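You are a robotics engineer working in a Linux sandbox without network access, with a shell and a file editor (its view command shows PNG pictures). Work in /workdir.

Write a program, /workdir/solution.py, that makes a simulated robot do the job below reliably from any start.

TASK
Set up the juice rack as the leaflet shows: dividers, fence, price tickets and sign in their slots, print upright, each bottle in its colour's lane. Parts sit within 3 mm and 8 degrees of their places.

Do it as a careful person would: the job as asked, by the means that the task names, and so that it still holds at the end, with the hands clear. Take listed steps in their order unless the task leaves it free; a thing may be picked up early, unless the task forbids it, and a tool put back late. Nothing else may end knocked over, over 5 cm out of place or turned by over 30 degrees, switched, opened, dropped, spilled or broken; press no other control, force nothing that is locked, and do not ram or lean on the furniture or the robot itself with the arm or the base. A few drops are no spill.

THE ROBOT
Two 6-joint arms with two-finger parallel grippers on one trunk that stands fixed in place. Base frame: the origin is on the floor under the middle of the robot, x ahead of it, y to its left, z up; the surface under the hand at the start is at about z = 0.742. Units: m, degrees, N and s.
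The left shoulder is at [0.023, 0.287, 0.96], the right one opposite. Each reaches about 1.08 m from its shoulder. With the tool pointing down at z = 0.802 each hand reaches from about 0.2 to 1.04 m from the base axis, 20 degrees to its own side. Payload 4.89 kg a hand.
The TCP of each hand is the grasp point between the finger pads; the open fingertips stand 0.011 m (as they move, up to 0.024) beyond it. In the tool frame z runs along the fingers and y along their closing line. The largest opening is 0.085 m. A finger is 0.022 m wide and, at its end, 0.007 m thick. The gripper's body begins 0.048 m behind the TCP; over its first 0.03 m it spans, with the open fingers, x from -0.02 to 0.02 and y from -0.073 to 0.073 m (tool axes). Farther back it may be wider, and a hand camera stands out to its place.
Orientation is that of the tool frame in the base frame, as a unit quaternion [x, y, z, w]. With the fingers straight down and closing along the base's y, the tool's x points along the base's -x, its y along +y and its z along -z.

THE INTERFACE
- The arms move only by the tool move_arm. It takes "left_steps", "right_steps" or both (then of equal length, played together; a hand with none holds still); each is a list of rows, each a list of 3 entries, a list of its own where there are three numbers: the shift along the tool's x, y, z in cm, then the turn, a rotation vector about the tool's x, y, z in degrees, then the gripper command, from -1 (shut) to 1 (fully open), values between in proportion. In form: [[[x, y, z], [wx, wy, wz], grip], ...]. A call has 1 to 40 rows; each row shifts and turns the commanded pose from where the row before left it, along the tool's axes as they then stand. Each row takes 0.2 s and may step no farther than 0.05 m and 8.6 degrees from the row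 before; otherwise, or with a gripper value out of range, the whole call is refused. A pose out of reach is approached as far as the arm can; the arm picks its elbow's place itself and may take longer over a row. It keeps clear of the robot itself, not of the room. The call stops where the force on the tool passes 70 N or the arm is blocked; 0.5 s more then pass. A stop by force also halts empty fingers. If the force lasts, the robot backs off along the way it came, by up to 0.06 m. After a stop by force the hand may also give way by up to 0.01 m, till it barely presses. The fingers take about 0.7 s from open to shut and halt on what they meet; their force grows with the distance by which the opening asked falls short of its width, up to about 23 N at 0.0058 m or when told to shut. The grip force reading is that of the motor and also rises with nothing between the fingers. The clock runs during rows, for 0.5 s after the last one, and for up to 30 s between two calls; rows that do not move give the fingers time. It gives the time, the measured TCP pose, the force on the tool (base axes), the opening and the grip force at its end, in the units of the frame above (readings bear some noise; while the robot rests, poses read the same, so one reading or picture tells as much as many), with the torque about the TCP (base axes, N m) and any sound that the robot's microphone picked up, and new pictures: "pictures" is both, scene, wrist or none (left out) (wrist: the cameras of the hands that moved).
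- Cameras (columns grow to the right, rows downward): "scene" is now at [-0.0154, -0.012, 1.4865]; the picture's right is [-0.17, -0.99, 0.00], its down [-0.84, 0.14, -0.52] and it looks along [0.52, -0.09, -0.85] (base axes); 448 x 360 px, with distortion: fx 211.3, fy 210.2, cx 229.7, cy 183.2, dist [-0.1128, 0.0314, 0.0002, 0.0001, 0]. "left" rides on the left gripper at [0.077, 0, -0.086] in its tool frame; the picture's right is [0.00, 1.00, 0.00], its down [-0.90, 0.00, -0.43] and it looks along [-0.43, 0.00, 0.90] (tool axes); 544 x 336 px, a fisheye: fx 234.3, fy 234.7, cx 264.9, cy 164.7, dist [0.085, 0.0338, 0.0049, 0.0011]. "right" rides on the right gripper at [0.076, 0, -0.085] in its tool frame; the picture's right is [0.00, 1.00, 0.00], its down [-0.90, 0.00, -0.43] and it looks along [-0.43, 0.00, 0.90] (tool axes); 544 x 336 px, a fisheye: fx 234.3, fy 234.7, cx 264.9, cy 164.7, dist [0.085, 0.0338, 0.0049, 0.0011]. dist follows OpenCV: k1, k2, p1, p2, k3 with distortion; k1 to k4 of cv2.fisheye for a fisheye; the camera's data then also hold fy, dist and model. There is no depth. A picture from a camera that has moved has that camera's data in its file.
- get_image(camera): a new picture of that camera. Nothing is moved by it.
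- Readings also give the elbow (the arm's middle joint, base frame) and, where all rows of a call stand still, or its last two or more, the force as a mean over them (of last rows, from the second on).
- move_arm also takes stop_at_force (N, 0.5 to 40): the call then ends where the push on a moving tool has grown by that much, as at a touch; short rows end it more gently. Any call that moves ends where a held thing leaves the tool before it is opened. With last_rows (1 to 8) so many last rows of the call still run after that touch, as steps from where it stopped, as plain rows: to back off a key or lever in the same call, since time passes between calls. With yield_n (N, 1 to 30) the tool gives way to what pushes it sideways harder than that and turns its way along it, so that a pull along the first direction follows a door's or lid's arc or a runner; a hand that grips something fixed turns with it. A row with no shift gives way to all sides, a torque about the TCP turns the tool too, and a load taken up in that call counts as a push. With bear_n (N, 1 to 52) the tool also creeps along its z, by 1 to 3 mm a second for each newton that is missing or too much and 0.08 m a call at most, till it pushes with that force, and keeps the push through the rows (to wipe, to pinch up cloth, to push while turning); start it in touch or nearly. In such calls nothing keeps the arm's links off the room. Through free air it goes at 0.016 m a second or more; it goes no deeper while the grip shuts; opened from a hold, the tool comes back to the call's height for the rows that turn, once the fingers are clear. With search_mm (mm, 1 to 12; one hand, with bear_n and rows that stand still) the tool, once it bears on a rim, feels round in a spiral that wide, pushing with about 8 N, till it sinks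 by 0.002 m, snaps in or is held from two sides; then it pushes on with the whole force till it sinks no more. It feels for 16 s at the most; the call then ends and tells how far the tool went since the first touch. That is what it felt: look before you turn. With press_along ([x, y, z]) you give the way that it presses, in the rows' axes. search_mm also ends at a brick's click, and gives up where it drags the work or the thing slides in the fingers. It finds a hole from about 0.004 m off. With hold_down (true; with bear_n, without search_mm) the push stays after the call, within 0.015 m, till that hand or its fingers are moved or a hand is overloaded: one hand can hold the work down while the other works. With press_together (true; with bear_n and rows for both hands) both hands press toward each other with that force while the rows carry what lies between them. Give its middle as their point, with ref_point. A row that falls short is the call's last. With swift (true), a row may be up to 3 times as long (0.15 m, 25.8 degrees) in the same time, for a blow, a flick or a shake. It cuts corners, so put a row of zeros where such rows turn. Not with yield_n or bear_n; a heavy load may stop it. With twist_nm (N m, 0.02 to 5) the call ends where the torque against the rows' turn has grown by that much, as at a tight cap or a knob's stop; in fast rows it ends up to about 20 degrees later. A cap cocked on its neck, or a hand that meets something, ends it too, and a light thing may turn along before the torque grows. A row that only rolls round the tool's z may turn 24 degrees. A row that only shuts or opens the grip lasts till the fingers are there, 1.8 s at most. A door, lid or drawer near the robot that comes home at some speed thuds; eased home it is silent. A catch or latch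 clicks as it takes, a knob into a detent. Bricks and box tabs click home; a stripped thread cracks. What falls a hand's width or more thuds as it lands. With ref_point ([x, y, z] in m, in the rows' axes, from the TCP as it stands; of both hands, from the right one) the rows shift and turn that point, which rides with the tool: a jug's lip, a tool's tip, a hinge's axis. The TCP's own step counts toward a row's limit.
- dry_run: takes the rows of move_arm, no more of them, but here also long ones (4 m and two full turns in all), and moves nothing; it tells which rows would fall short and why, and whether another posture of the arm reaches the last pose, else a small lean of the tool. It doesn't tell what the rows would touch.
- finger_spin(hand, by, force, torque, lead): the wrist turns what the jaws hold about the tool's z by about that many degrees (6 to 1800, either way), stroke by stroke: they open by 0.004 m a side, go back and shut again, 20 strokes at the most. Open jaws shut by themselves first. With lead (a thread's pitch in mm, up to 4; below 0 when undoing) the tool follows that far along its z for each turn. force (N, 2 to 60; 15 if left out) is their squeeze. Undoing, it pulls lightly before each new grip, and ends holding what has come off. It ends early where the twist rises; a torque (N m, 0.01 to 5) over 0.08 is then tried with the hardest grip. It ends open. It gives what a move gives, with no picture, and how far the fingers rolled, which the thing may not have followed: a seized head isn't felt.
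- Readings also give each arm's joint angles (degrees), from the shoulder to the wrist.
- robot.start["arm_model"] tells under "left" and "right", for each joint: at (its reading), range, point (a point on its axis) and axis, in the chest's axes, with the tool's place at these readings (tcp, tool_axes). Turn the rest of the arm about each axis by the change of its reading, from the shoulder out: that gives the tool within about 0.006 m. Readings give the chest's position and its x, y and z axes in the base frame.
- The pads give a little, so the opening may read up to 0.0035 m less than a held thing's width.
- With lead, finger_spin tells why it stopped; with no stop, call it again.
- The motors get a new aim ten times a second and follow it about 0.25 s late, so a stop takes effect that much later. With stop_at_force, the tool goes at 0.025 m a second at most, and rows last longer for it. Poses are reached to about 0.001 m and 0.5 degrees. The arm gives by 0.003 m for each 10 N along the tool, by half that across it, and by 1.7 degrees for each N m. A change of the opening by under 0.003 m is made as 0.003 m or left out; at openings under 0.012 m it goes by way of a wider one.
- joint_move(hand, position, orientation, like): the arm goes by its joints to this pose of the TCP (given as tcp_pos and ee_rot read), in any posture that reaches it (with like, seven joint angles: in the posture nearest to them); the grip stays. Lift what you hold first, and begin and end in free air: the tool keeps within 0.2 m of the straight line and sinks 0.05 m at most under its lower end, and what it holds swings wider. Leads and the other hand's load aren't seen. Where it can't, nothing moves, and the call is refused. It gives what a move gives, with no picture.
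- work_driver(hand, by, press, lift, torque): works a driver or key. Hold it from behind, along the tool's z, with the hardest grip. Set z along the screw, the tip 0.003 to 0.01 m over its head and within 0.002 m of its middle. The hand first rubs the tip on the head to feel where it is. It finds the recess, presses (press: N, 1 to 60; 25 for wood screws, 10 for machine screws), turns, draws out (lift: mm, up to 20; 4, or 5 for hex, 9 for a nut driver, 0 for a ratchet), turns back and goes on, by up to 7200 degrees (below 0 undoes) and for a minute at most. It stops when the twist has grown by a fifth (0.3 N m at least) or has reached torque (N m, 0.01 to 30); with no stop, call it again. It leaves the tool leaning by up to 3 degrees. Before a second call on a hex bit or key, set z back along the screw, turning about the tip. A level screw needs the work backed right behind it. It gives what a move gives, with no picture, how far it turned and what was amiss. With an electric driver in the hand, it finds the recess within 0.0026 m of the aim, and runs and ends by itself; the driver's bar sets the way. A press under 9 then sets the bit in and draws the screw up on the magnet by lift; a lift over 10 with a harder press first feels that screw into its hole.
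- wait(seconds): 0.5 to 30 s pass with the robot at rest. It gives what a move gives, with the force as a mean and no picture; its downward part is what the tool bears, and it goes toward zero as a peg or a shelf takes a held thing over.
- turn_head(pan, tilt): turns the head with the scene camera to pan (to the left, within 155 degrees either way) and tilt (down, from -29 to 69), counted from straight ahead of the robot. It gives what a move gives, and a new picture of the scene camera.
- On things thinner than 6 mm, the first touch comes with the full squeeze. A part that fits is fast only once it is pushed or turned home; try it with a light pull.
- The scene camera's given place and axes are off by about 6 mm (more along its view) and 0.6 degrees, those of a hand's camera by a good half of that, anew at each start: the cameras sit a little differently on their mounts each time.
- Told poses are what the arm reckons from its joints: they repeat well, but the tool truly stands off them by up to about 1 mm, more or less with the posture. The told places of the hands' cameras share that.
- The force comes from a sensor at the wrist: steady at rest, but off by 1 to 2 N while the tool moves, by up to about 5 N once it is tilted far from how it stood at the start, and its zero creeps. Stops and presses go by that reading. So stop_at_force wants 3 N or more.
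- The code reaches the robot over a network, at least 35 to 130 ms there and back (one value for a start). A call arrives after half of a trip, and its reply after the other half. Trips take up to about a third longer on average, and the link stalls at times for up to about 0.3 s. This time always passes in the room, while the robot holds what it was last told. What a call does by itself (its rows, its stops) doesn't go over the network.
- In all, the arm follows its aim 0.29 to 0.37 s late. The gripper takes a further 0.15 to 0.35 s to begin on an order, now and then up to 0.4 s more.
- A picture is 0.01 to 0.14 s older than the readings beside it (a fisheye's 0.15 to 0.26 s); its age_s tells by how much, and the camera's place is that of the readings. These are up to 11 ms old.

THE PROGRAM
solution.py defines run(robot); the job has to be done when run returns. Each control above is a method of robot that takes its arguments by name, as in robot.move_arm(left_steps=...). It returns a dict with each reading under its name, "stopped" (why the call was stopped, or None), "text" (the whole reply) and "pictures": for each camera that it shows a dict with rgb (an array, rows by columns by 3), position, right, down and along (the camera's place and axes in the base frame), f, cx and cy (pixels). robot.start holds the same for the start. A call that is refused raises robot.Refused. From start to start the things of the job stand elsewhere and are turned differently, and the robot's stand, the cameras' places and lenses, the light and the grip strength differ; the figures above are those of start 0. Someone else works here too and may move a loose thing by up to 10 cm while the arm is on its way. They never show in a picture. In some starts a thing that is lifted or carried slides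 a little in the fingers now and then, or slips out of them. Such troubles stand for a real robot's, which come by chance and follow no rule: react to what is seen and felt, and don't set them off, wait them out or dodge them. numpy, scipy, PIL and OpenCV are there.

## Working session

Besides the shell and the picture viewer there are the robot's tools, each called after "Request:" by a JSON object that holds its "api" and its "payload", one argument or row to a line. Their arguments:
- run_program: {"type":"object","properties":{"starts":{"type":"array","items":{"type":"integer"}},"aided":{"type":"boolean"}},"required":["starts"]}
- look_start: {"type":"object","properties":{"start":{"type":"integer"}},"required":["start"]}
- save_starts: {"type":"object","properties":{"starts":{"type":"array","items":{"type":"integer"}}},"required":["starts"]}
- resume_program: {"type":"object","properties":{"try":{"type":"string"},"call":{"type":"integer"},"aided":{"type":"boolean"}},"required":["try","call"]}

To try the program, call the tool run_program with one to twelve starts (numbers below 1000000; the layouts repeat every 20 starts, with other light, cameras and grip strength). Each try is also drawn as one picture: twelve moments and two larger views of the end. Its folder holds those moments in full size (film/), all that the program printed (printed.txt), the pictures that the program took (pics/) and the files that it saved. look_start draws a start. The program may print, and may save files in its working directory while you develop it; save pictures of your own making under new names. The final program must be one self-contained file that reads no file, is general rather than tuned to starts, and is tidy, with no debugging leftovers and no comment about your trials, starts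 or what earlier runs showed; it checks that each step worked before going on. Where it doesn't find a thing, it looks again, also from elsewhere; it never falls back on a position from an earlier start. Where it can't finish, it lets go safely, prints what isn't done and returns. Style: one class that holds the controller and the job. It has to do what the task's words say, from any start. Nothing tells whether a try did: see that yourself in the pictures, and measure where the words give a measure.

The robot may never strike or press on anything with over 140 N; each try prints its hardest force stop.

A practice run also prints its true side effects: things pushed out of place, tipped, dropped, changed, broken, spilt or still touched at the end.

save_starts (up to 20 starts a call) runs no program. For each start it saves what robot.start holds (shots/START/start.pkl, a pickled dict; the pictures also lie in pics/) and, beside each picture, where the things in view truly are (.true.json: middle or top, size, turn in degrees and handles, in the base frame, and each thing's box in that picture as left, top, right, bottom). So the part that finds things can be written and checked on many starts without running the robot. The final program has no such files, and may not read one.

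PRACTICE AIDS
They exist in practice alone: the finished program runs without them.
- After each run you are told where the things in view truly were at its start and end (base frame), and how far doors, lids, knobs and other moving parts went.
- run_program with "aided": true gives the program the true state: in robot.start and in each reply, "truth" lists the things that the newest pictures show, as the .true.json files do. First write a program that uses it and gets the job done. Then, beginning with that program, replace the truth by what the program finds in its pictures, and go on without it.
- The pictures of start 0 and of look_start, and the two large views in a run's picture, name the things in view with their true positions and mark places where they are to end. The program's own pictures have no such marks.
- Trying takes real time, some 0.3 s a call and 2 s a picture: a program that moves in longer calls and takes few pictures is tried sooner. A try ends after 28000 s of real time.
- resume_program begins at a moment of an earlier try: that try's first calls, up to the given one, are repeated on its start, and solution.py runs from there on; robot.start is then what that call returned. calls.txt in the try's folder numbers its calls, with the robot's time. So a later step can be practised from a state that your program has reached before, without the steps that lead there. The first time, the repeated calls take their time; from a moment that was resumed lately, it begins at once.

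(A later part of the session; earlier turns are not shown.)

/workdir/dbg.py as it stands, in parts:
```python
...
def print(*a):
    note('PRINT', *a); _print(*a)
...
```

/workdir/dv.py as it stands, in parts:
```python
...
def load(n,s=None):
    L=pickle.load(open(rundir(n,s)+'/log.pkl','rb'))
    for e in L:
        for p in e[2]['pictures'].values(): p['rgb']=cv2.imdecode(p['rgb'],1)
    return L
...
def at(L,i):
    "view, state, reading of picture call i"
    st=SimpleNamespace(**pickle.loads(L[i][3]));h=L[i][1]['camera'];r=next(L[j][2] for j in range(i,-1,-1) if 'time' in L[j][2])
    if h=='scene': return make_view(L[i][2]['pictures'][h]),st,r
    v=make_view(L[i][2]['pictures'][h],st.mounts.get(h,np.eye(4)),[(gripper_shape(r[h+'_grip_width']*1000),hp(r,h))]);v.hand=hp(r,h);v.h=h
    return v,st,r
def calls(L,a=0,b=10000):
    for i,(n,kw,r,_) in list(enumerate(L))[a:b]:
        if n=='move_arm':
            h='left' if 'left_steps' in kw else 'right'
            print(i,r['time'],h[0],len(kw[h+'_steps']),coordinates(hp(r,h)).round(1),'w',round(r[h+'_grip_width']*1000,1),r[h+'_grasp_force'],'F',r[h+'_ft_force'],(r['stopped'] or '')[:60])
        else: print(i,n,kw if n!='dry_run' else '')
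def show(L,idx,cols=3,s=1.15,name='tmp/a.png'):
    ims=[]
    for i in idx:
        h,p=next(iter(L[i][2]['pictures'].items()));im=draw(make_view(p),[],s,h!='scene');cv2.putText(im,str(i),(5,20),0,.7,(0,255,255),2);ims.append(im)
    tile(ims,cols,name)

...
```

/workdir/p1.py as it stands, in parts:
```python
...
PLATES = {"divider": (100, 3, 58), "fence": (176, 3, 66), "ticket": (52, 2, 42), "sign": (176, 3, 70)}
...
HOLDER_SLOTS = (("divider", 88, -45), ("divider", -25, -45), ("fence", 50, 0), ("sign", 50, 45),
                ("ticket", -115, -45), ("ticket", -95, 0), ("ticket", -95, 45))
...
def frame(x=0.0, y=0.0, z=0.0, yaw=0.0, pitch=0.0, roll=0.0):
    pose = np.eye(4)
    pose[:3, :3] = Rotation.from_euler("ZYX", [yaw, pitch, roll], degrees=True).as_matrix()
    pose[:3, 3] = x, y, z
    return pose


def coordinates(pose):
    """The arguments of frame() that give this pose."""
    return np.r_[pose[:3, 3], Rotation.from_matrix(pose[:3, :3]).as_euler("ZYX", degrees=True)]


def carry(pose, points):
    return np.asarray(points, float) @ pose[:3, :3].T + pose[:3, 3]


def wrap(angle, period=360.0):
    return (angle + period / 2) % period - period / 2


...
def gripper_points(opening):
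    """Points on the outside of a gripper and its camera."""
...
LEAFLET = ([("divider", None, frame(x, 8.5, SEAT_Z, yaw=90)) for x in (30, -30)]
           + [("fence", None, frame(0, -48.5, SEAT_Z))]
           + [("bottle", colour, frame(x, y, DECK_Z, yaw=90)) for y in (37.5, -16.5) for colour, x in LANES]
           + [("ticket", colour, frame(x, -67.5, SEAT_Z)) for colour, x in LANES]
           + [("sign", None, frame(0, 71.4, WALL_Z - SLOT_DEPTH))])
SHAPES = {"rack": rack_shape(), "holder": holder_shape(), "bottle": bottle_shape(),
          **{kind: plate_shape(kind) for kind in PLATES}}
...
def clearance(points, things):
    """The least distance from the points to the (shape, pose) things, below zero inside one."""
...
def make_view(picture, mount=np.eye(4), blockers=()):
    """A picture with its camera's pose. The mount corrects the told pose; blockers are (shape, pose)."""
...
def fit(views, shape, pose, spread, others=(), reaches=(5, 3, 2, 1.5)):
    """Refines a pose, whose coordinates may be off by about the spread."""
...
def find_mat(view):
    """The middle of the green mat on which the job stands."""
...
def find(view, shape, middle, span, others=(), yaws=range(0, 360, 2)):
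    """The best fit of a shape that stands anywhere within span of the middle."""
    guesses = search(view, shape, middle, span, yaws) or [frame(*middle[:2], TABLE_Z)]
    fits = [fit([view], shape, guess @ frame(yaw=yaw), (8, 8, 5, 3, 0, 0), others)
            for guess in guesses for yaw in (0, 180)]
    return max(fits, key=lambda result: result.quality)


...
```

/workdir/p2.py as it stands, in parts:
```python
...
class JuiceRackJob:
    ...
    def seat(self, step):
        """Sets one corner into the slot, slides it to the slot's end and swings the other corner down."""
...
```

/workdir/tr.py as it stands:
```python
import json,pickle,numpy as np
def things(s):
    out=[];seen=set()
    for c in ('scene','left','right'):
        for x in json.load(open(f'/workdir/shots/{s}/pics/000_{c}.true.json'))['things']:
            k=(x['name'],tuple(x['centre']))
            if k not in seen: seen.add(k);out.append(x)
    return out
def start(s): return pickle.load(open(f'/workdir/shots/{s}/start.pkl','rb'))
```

Request:
{"api": "resume_program", "payload": {
  "try": "006_start0",
  "call": 9,
  "aided": true
}}

```text
start 0: the program crashed; ended at 83 s after 28 calls; force stops 0; side effects: none; picture: runs/011_start0/film.png
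truly, at the start (base frame, m): grey juice rack middle [0.497, -0.022, 0.804], turned -6.0 degrees; red sign middle [0.469, 0.215, 0.781], turned 0.0 degrees; clear fence middle [0.469, 0.17, 0.779], turned 0.0 degrees; white divider middle [0.507, 0.125, 0.775], turned 0.0 degrees; white divider middle [0.394, 0.125, 0.775], turned 0.0 degrees; pink price ticket middle [0.304, 0.125, 0.767], turned 0.0 degrees; yellow price ticket middle [0.324, 0.215, 0.767], turned 0.0 degrees; green price ticket middle [0.324, 0.17, 0.767], turned 0.0 degrees; pink juice bottle middle [0.458, -0.16, 0.803], turned -105.0 degrees; pink juice bottle middle [0.335, -0.23, 0.803], turned -96.0 degrees; yellow juice bottle middle [0.398, -0.228, 0.803], turned -88.0 degrees; yellow juice bottle middle [0.332, -0.164, 0.803], turned -62.0 degrees; green juice bottle middle [0.461, -0.225, 0.803], turned -71.0 degrees; green juice bottle middle [0.395, -0.162, 0.803], turned -79.0 degrees; grey parts holder middle [0.419, 0.17, 0.75], turned -90.0 degrees; silver foot middle [0.514, 0.295, 0.761], turned 90.0 degrees
truly, at the end (base frame, m): grey juice rack middle [0.497, -0.022, 0.804], turned -6.0 degrees; red sign middle [0.469, 0.215, 0.781], turned 0.0 degrees; clear fence middle [0.469, 0.17, 0.779], turned 0.0 degrees; white divider middle [0.507, 0.125, 0.775], turned 0.0 degrees; white divider middle [0.394, 0.125, 0.775], turned 0.0 degrees; pink price ticket middle [0.549, -0.096, 0.768], turned -6.0 degrees; yellow price ticket middle [0.324, 0.215, 0.767], turned 0.0 degrees; green price ticket middle [0.324, 0.17, 0.767], turned 0.0 degrees; pink juice bottle middle [0.458, -0.16, 0.803], turned -105.0 degrees; pink juice bottle middle [0.335, -0.23, 0.803], turned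 -96.0 degrees; yellow juice bottle middle [0.398, -0.228, 0.803], turned -88.0 degrees; yellow juice bottle middle [0.332, -0.164, 0.803], turned -62.0 degrees; green juice bottle middle [0.461, -0.225, 0.803], turned -71.0 degrees; green juice bottle middle [0.395, -0.162, 0.803], turned -79.0 degrees; bottle tray middle [0.396, -0.195, 0.756], turned -88.0 degrees; rack leaflet middle [0.779, -0.026, 0.873], turned -91.0 degrees
real 81
Traceback (most recent call last):
  File "solution.py", line 845, in run
    _job[0] = JuiceRackJob(r); _job[0].run()
                               ~~~~~~~~~~~^^
  File "solution.py", line 895, in _resume
    script(self)
    ~~~~~~^^^^^^
  File "solution.py", line 887, in script
    self.close_on(part)
    ~~~~~~~~~~~~~^^^^^^
  File "solution.py", line 671, in close_on
    raise RuntimeError(f"the fingers missed the {name_of(part)}")
RuntimeError: the fingers missed the ticket
```

```bash
cd /workdir; grep -v 'STOP.*as was asked' runs/011*/notes.txt
```

```text
[1] ticket grip [ 0.  0. 52.]
[3]    holder [ 0.38 -0.06  0.02 -0.2 ] 0.86
[5]    holder [-0.1   0.49 -0.02  0.14] 0.74
[7]    width 2.1
[9] ticket 0 0
[11]    rack [ 0.3  -0.18  0.04 -0.01] 0.79
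[13]    rack [0.45 0.01 0.08 0.09] 0.74
[13]       above None [ 3.62 -4.51 25.63 -1.22 -3.8  16.05] [0.3, 0.6, 0.0] TRUE [ 3.3 -9.4 24.8] 17 [0.771, 0.815]
[14]       floor None [ 4.29 -0.61 11.03 -1.22 -3.8  16.05] [0.6, -0.6, 0.5] TRUE [ 3.  -6.5  9.8] 16 [0.756, 0.8]
[15]       end True [-1.93  0.05 10.7  -1.33 -3.79 16.06] [1.2, 0.4, 0.7] TRUE [-3.1 -6.1 11.8] 16 [0.757, 0.802]
[16]       down True [-1.73  0.4   8.48 -0.15 -0.37 15.92] [2.7, 0.0, 1.5] TRUE [-1.1 -5.9  9.8] 16 [0.757, 0.798]
[23]       seen [-0.35 -1.39  6.87  0.12  0.02  2.56] 0.57 TRUE [-0.4 -2.8 -0.2] 5 [0.747, 0.789]
[27]    width 3.3
```

```bash
cd /workdir; python -c "
from dv import *
L=load(11); calls(L,16); show(L,[13,19,23],cols=2,s=1.7)
V=[at(L,i)[0] for i in (19,23)]; st=at(L,23)[1]; seat=st.rack@LEAFLET[9][2]
for z in (0,5.5,10):
  for roll in (-4,0,4):
    f=fit(V,SHAPES['ticket'],seat@frame(z=z+5,roll=roll)@frame(z=-5),(2,.5,2,.3,1,2),[(SHAPES['rack'],st.rack)],(4,2,1.5)); print(z,roll,coordinates(inv(seat)@f.pose),f.share,[len(m.points) for m in f.matches])
"
```

```text
16 63.5 l 7 [ 546.6 -109.3  807.2   -6.6   -0.6   15.9] w 2.1 16.5 F [2.7, 0.0, 1.5] stopped in row 7 (left hand): the force on the tool changed 
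17 64.9 l 1 [ 545.7 -108.9  807.4   -6.6   -0.1   15.9] w 12.0 0.1 F [0.4, 1.0, -0.1] 
18 67.2 l 8 [547.2 -99.6 807.2  -6.6  -0.1  15.9] w 12.0 0.1 F [0.6, 0.7, 0.4] 
19 get_image {'camera': 'left'}
20 69.0 l 5 [ 545.9 -107.2  831.2   -6.6   -0.1   15.9] w 12.0 0.1 F [-0.2, 0.4, 0.1] 
21 70.7 l 5 [ 542.5 -131.4  916.1   -6.6   -0.1   15.9] w 12.0 0.0 F [0.4, 0.2, 0.0] 
22 73.4 l 7 [ 575.3 -228.9  915.7   -6.1   -0.2    0.1] w 59.7 0.1 F [-0.3, 0.3, 0.5] 
23 get_image {'camera': 'left'}
24 76.1 l 4 [ 545.7 -129.6  915.8   -6.1   -0.1   16. ] w 13.5 0.0 F [-0.1, 0.3, 0.3] 
25 78.0 l 6 [ 547.6 -110.5  834.8   -6.1    0.1   16.1] w 13.5 0.0 F [0.2, 0.3, 0.3] 
26 80.1 l 7 [ 548.8 -102.2  805.6   -6.1    0.1   16.1] w 13.5 0.1 F [-0.1, 0.8, 0.0] 
27 81.4 l 1 [ 548.7 -102.7  805.7   -6.2    0.1   15.9] w 3.3 18.4 F [-0.2, -1.0, 0.3] 
28 82.8 l 1 [ 548.7 -102.6  805.7   -6.2    0.1   15.9] w 12.9 0.1 F [-0.1, 0.2, 0.1] 
0 -4 [ 0.03 -0.5   0.29  0.03 -0.14 -3.18] 0.4418604651162791 [31, 52]
0 0 [-0.31 -0.11 -0.35 -0.01 -0.23  0.9 ] 0.5308641975308642 [29, 49]
0 4 [-0.57  0.32 -0.39  0.01 -0.03  4.32] 0.8765432098765432 [29, 49]
5.5 -4 [-0.23 -0.58  4.49 -0.01 -0.01 -2.47] 0.39285714285714285 [29, 52]
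5.5 0 [-0.36 -0.45  6.89  0.12  0.02  2.56] 0.5730337078651685 [31, 55]
5.5 4 [-0.6   0.26  4.88 -0.01 -0.39  5.51] 0.7380952380952381 [29, 52]
10 -4 [-0.02 -0.44 10.43  0.04 -0.25 -4.79] 0.25555555555555554 [29, 58]
10 0 [-0.34 -0.22  8.65  0.02 -0.09  1.28] 0.42528735632183906 [29, 55]
10 4 [-0.4  -0.15  9.34  0.09 -0.34  4.51] 0.5543478260869565 [31, 58]
```

View /workdir/tmp/a.png

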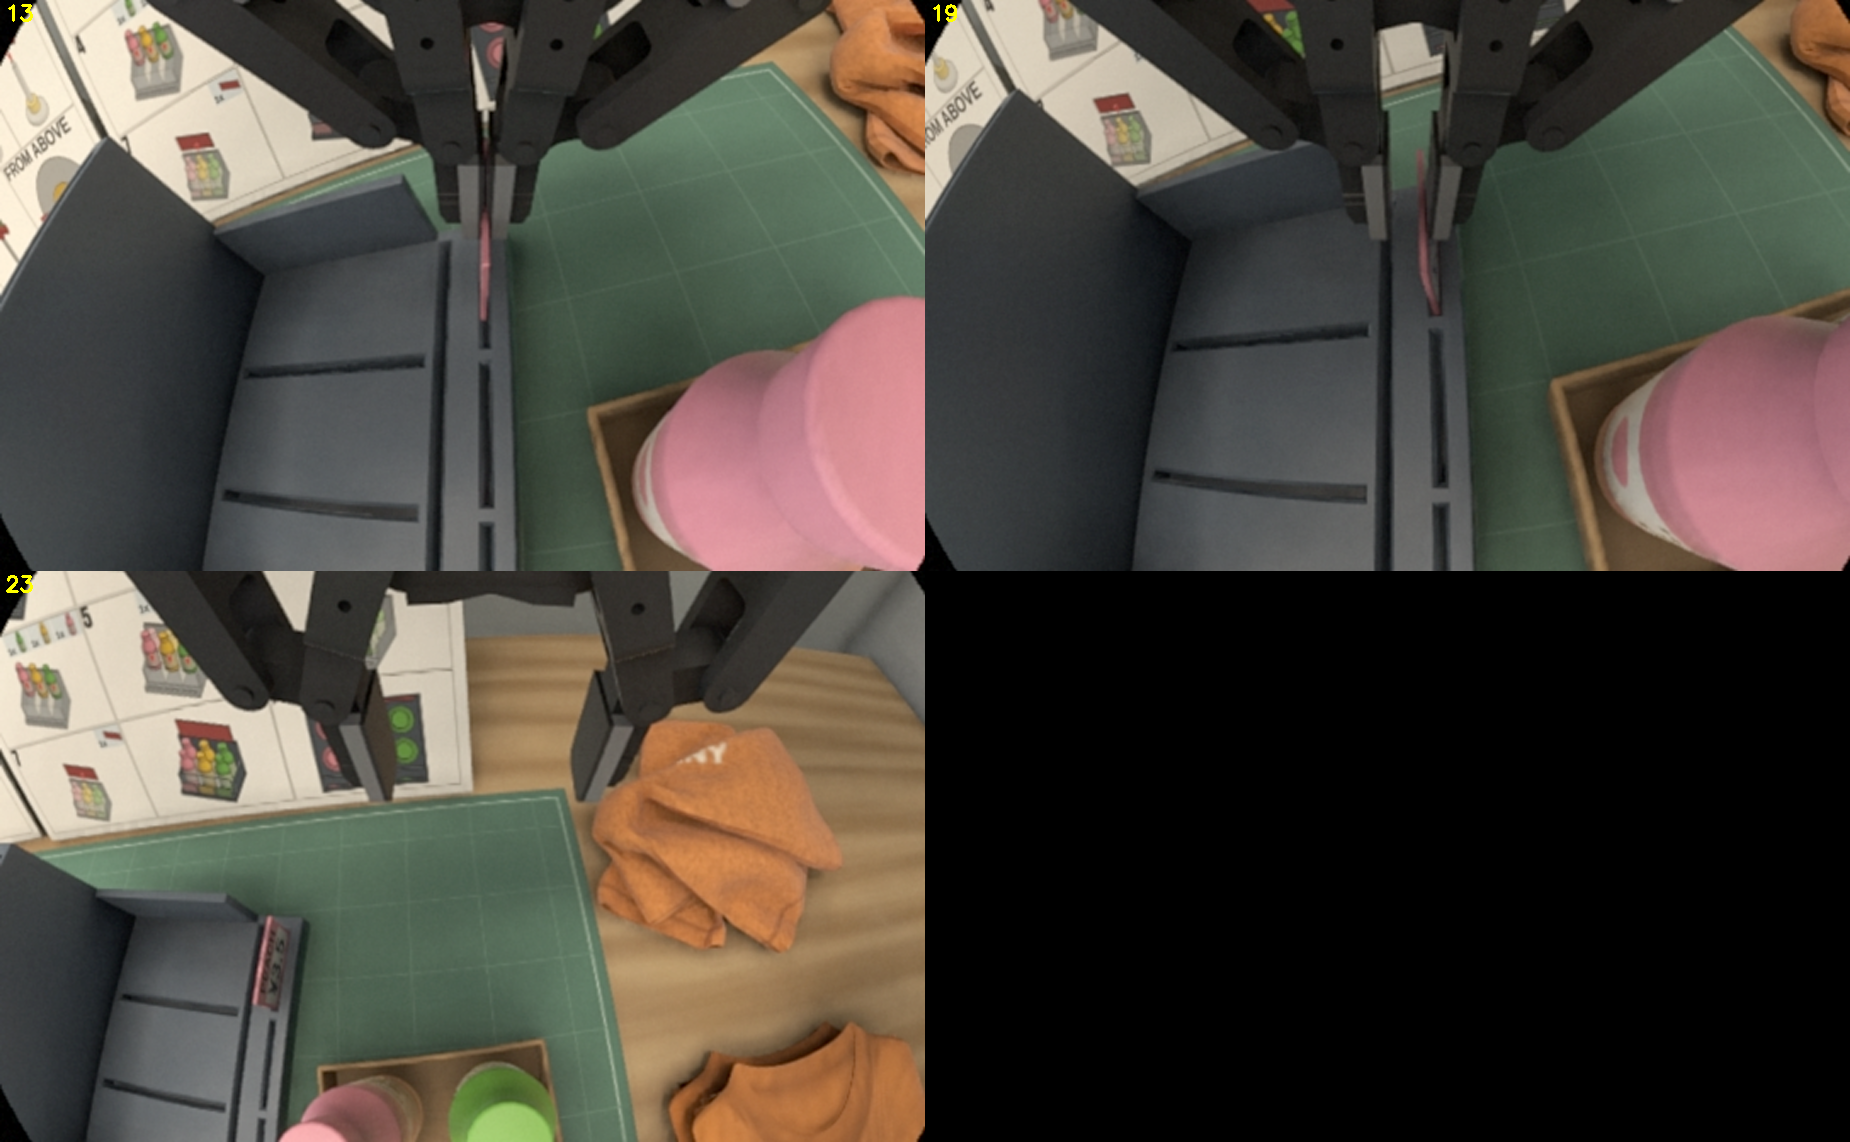

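```bash
cd /workdir; cat > t5.py <<'E'
from dv import *
B=[(SHAPES['bottle'],p) for k,c,p in LEAFLET if k=='bottle'];F=[(SHAPES['fence'],LEAFLET[2][2])]
for lean in (10,12,14,16):
  for gd in (12,16,20):
    for gx in (0,):
      row=[]
      for op in (2,7):
        h=42-gd-3
        shift=0 if op==2 else h*np.sin(np.radians(lean))+op/2*np.cos(np.radians(lean))-1
        H=LEAFLET[10][2]@frame(0,shift-0.6,11,roll=lean)@frame(gx,0,-3.5+42+24-gd)
        P=carry(H,gripper_points(op))
        row+=[round(shift,1),round(clearance(P,B),1),round(clearance(P,F),1)]
      print(lean,gd,gx,row)
E
python t5.py | sed 's/np.float64//g'
```

```text
10 12 0 [0, (0.1), (10.7), (7.1), (-4.6), (1.1)]
10 16 0 [0, (-2.1), (10.0), (6.4), (-6.3), (1.1)]
10 20 0 [0, (-3.1), (9.3), (5.7), (-8.0), (1.1)]
12 12 0 [0, (3.1), (11.9), (8.0), (-3.2), (1.4)]
12 16 0 [0, (1.6), (11.0), (7.2), (-3.3), (1.4)]
12 20 0 [0, (-1.0), (10.2), (6.4), (-4.9), (1.4)]
14 12 0 [0, (6.5), (13.0), (8.9), (-0.3), (1.6)]
14 16 0 [0, (4.1), (12.1), (8.0), (-1.7), (1.6)]
14 20 0 [0, (2.2), (11.1), (7.0), (-2.3), (1.6)]
16 12 0 [0, (9.3), (14.2), (9.8), (2.7), (1.9)]
16 16 0 [0, (7.4), (13.1), (8.7), (1.5), (1.9)]
16 20 0 [0, (6.3), (12.0), (7.6), (0.2), (1.9)]
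```

```bash
cd /workdir; cat > t6.py <<'E'
from dv import *
from tr import *
import itertools
def facing(pose): return pose if abs(coordinates(pose)[3]) <= 90 else pose @ frame(yaw=180)
G=gripper_points(12);G0=gripper_points(12);R={}
for s in range(20):
    st=start(s);v=make_view(st['pictures']['scene']);m=find_mat(v);f=find(v,SHAPES['rack'],m,250)
    T=things(s);r=[t for t in T if 'juice rack' in t['name']][0]
    yaw=coordinates(f.pose)[3];yaw+=wrap(r['yaw']-yaw,90)
    rack=frame(*np.array(r['centre'][:2])*1000,742,yaw)
    t=[t for t in T if 'red sign' in t['name'] or 'clear fence' in t['name'] or t['name']=='pink price ticket']
    if not t: print(s,'none');continue
    t=t[0];off={'red sign':(50,45),'clear fence':(50,0),'pink price ticket':(-115,-45)}[t['name']]
    hold=frame(*np.array(t['centre'][:2])*1000,742,wrap(t['yaw'],180))@frame(-off[0],-off[1])
    R[s]=(m,rack,hold)
    parts=[(k,hold@frame(x,y,4)) for k,x,y in HOLDER_SLOTS];out=[]
    for i,(k,p) in enumerate(parts):
        th=[(SHAPES['rack'],rack)]+[(SHAPES[a],b) for j,(a,b) in enumerate(parts) if j!=i and (j>i or (a=='sign') or (k=='ticket' and a=='ticket'))]
        place=facing(rack@[l for l in LEAFLET if l[0]==k][0][2])
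        h=PLATES[k][2];dep=14 if k=='ticket' else 22;best=[]
        for x,pi,ro in sorted(itertools.product((0,-15,15,-30,30) if k!='ticket' else (0,),(0,-10,10,-20,20,-30,30),(0,-3,3)),key=lambda c:.15*abs(c[0])+.06*abs(c[1])+.3*abs(c[2])):
            g=frame(x,0,h-dep/2,pitch=pi)@frame(z=24-dep/2);q=p@frame(z=5,roll=ro)@frame(z=-5)
            room=min(clearance(carry(q@frame(z=z)@g,G),th) for z in (0,10,20))
            r2=clearance(carry(place@g,G),th[:1])
            best.append((min(room,r2,6)-(.15*abs(x)+.06*abs(pi)+.3*abs(ro)),x,pi,ro,round(room,1),round(r2,1)))
            if min(room,r2)>=6: break
        b=max(best)
        if b[1:4]!=(0,0,0) or b[4]<6: out.append((i,k,round(best[0][4],1),*b[1:]))
    print(s,str(out).replace('np.float64',''))
pickle.dump(R,open('tmp/layouts.pkl','wb'))
E
time python t6.py
```

```text
0 [(1, 'divider', (2.5), 0, -10, 0, (14.7), (22.8))]
1 [(4, 'ticket', (3.5), 0, -10, 0, (15.8), (14.7))]
2 []
3 [(1, 'divider', (-1.3), 0, 30, 0, (8.0), (20.5))]
4 []
5 [(4, 'ticket', (-5.8), 0, 30, -3, (7.6), (6.9))]
6 []
7 []
8 []
9 [(0, 'divider', (-2.3), 0, -30, 0, (8.0), (20.5))]
10 []
11 []
12 [(0, 'divider', (-5.6), 0, -20, -3, (5.6), (16.0))]
13 []
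14 [(1, 'divider', (3.8), 0, -10, 0, (8.2), (22.8))]
15 [(4, 'ticket', (-5.6), 0, -30, -3, (0.9), (12.0))]
16 [(0, 'divider', (-5.4), 0, 30, 0, (7.1), (20.5))]
17 []
18 []
19 []
real	0m32.918s
user	0m35.979s
sys	0m0.493s
```

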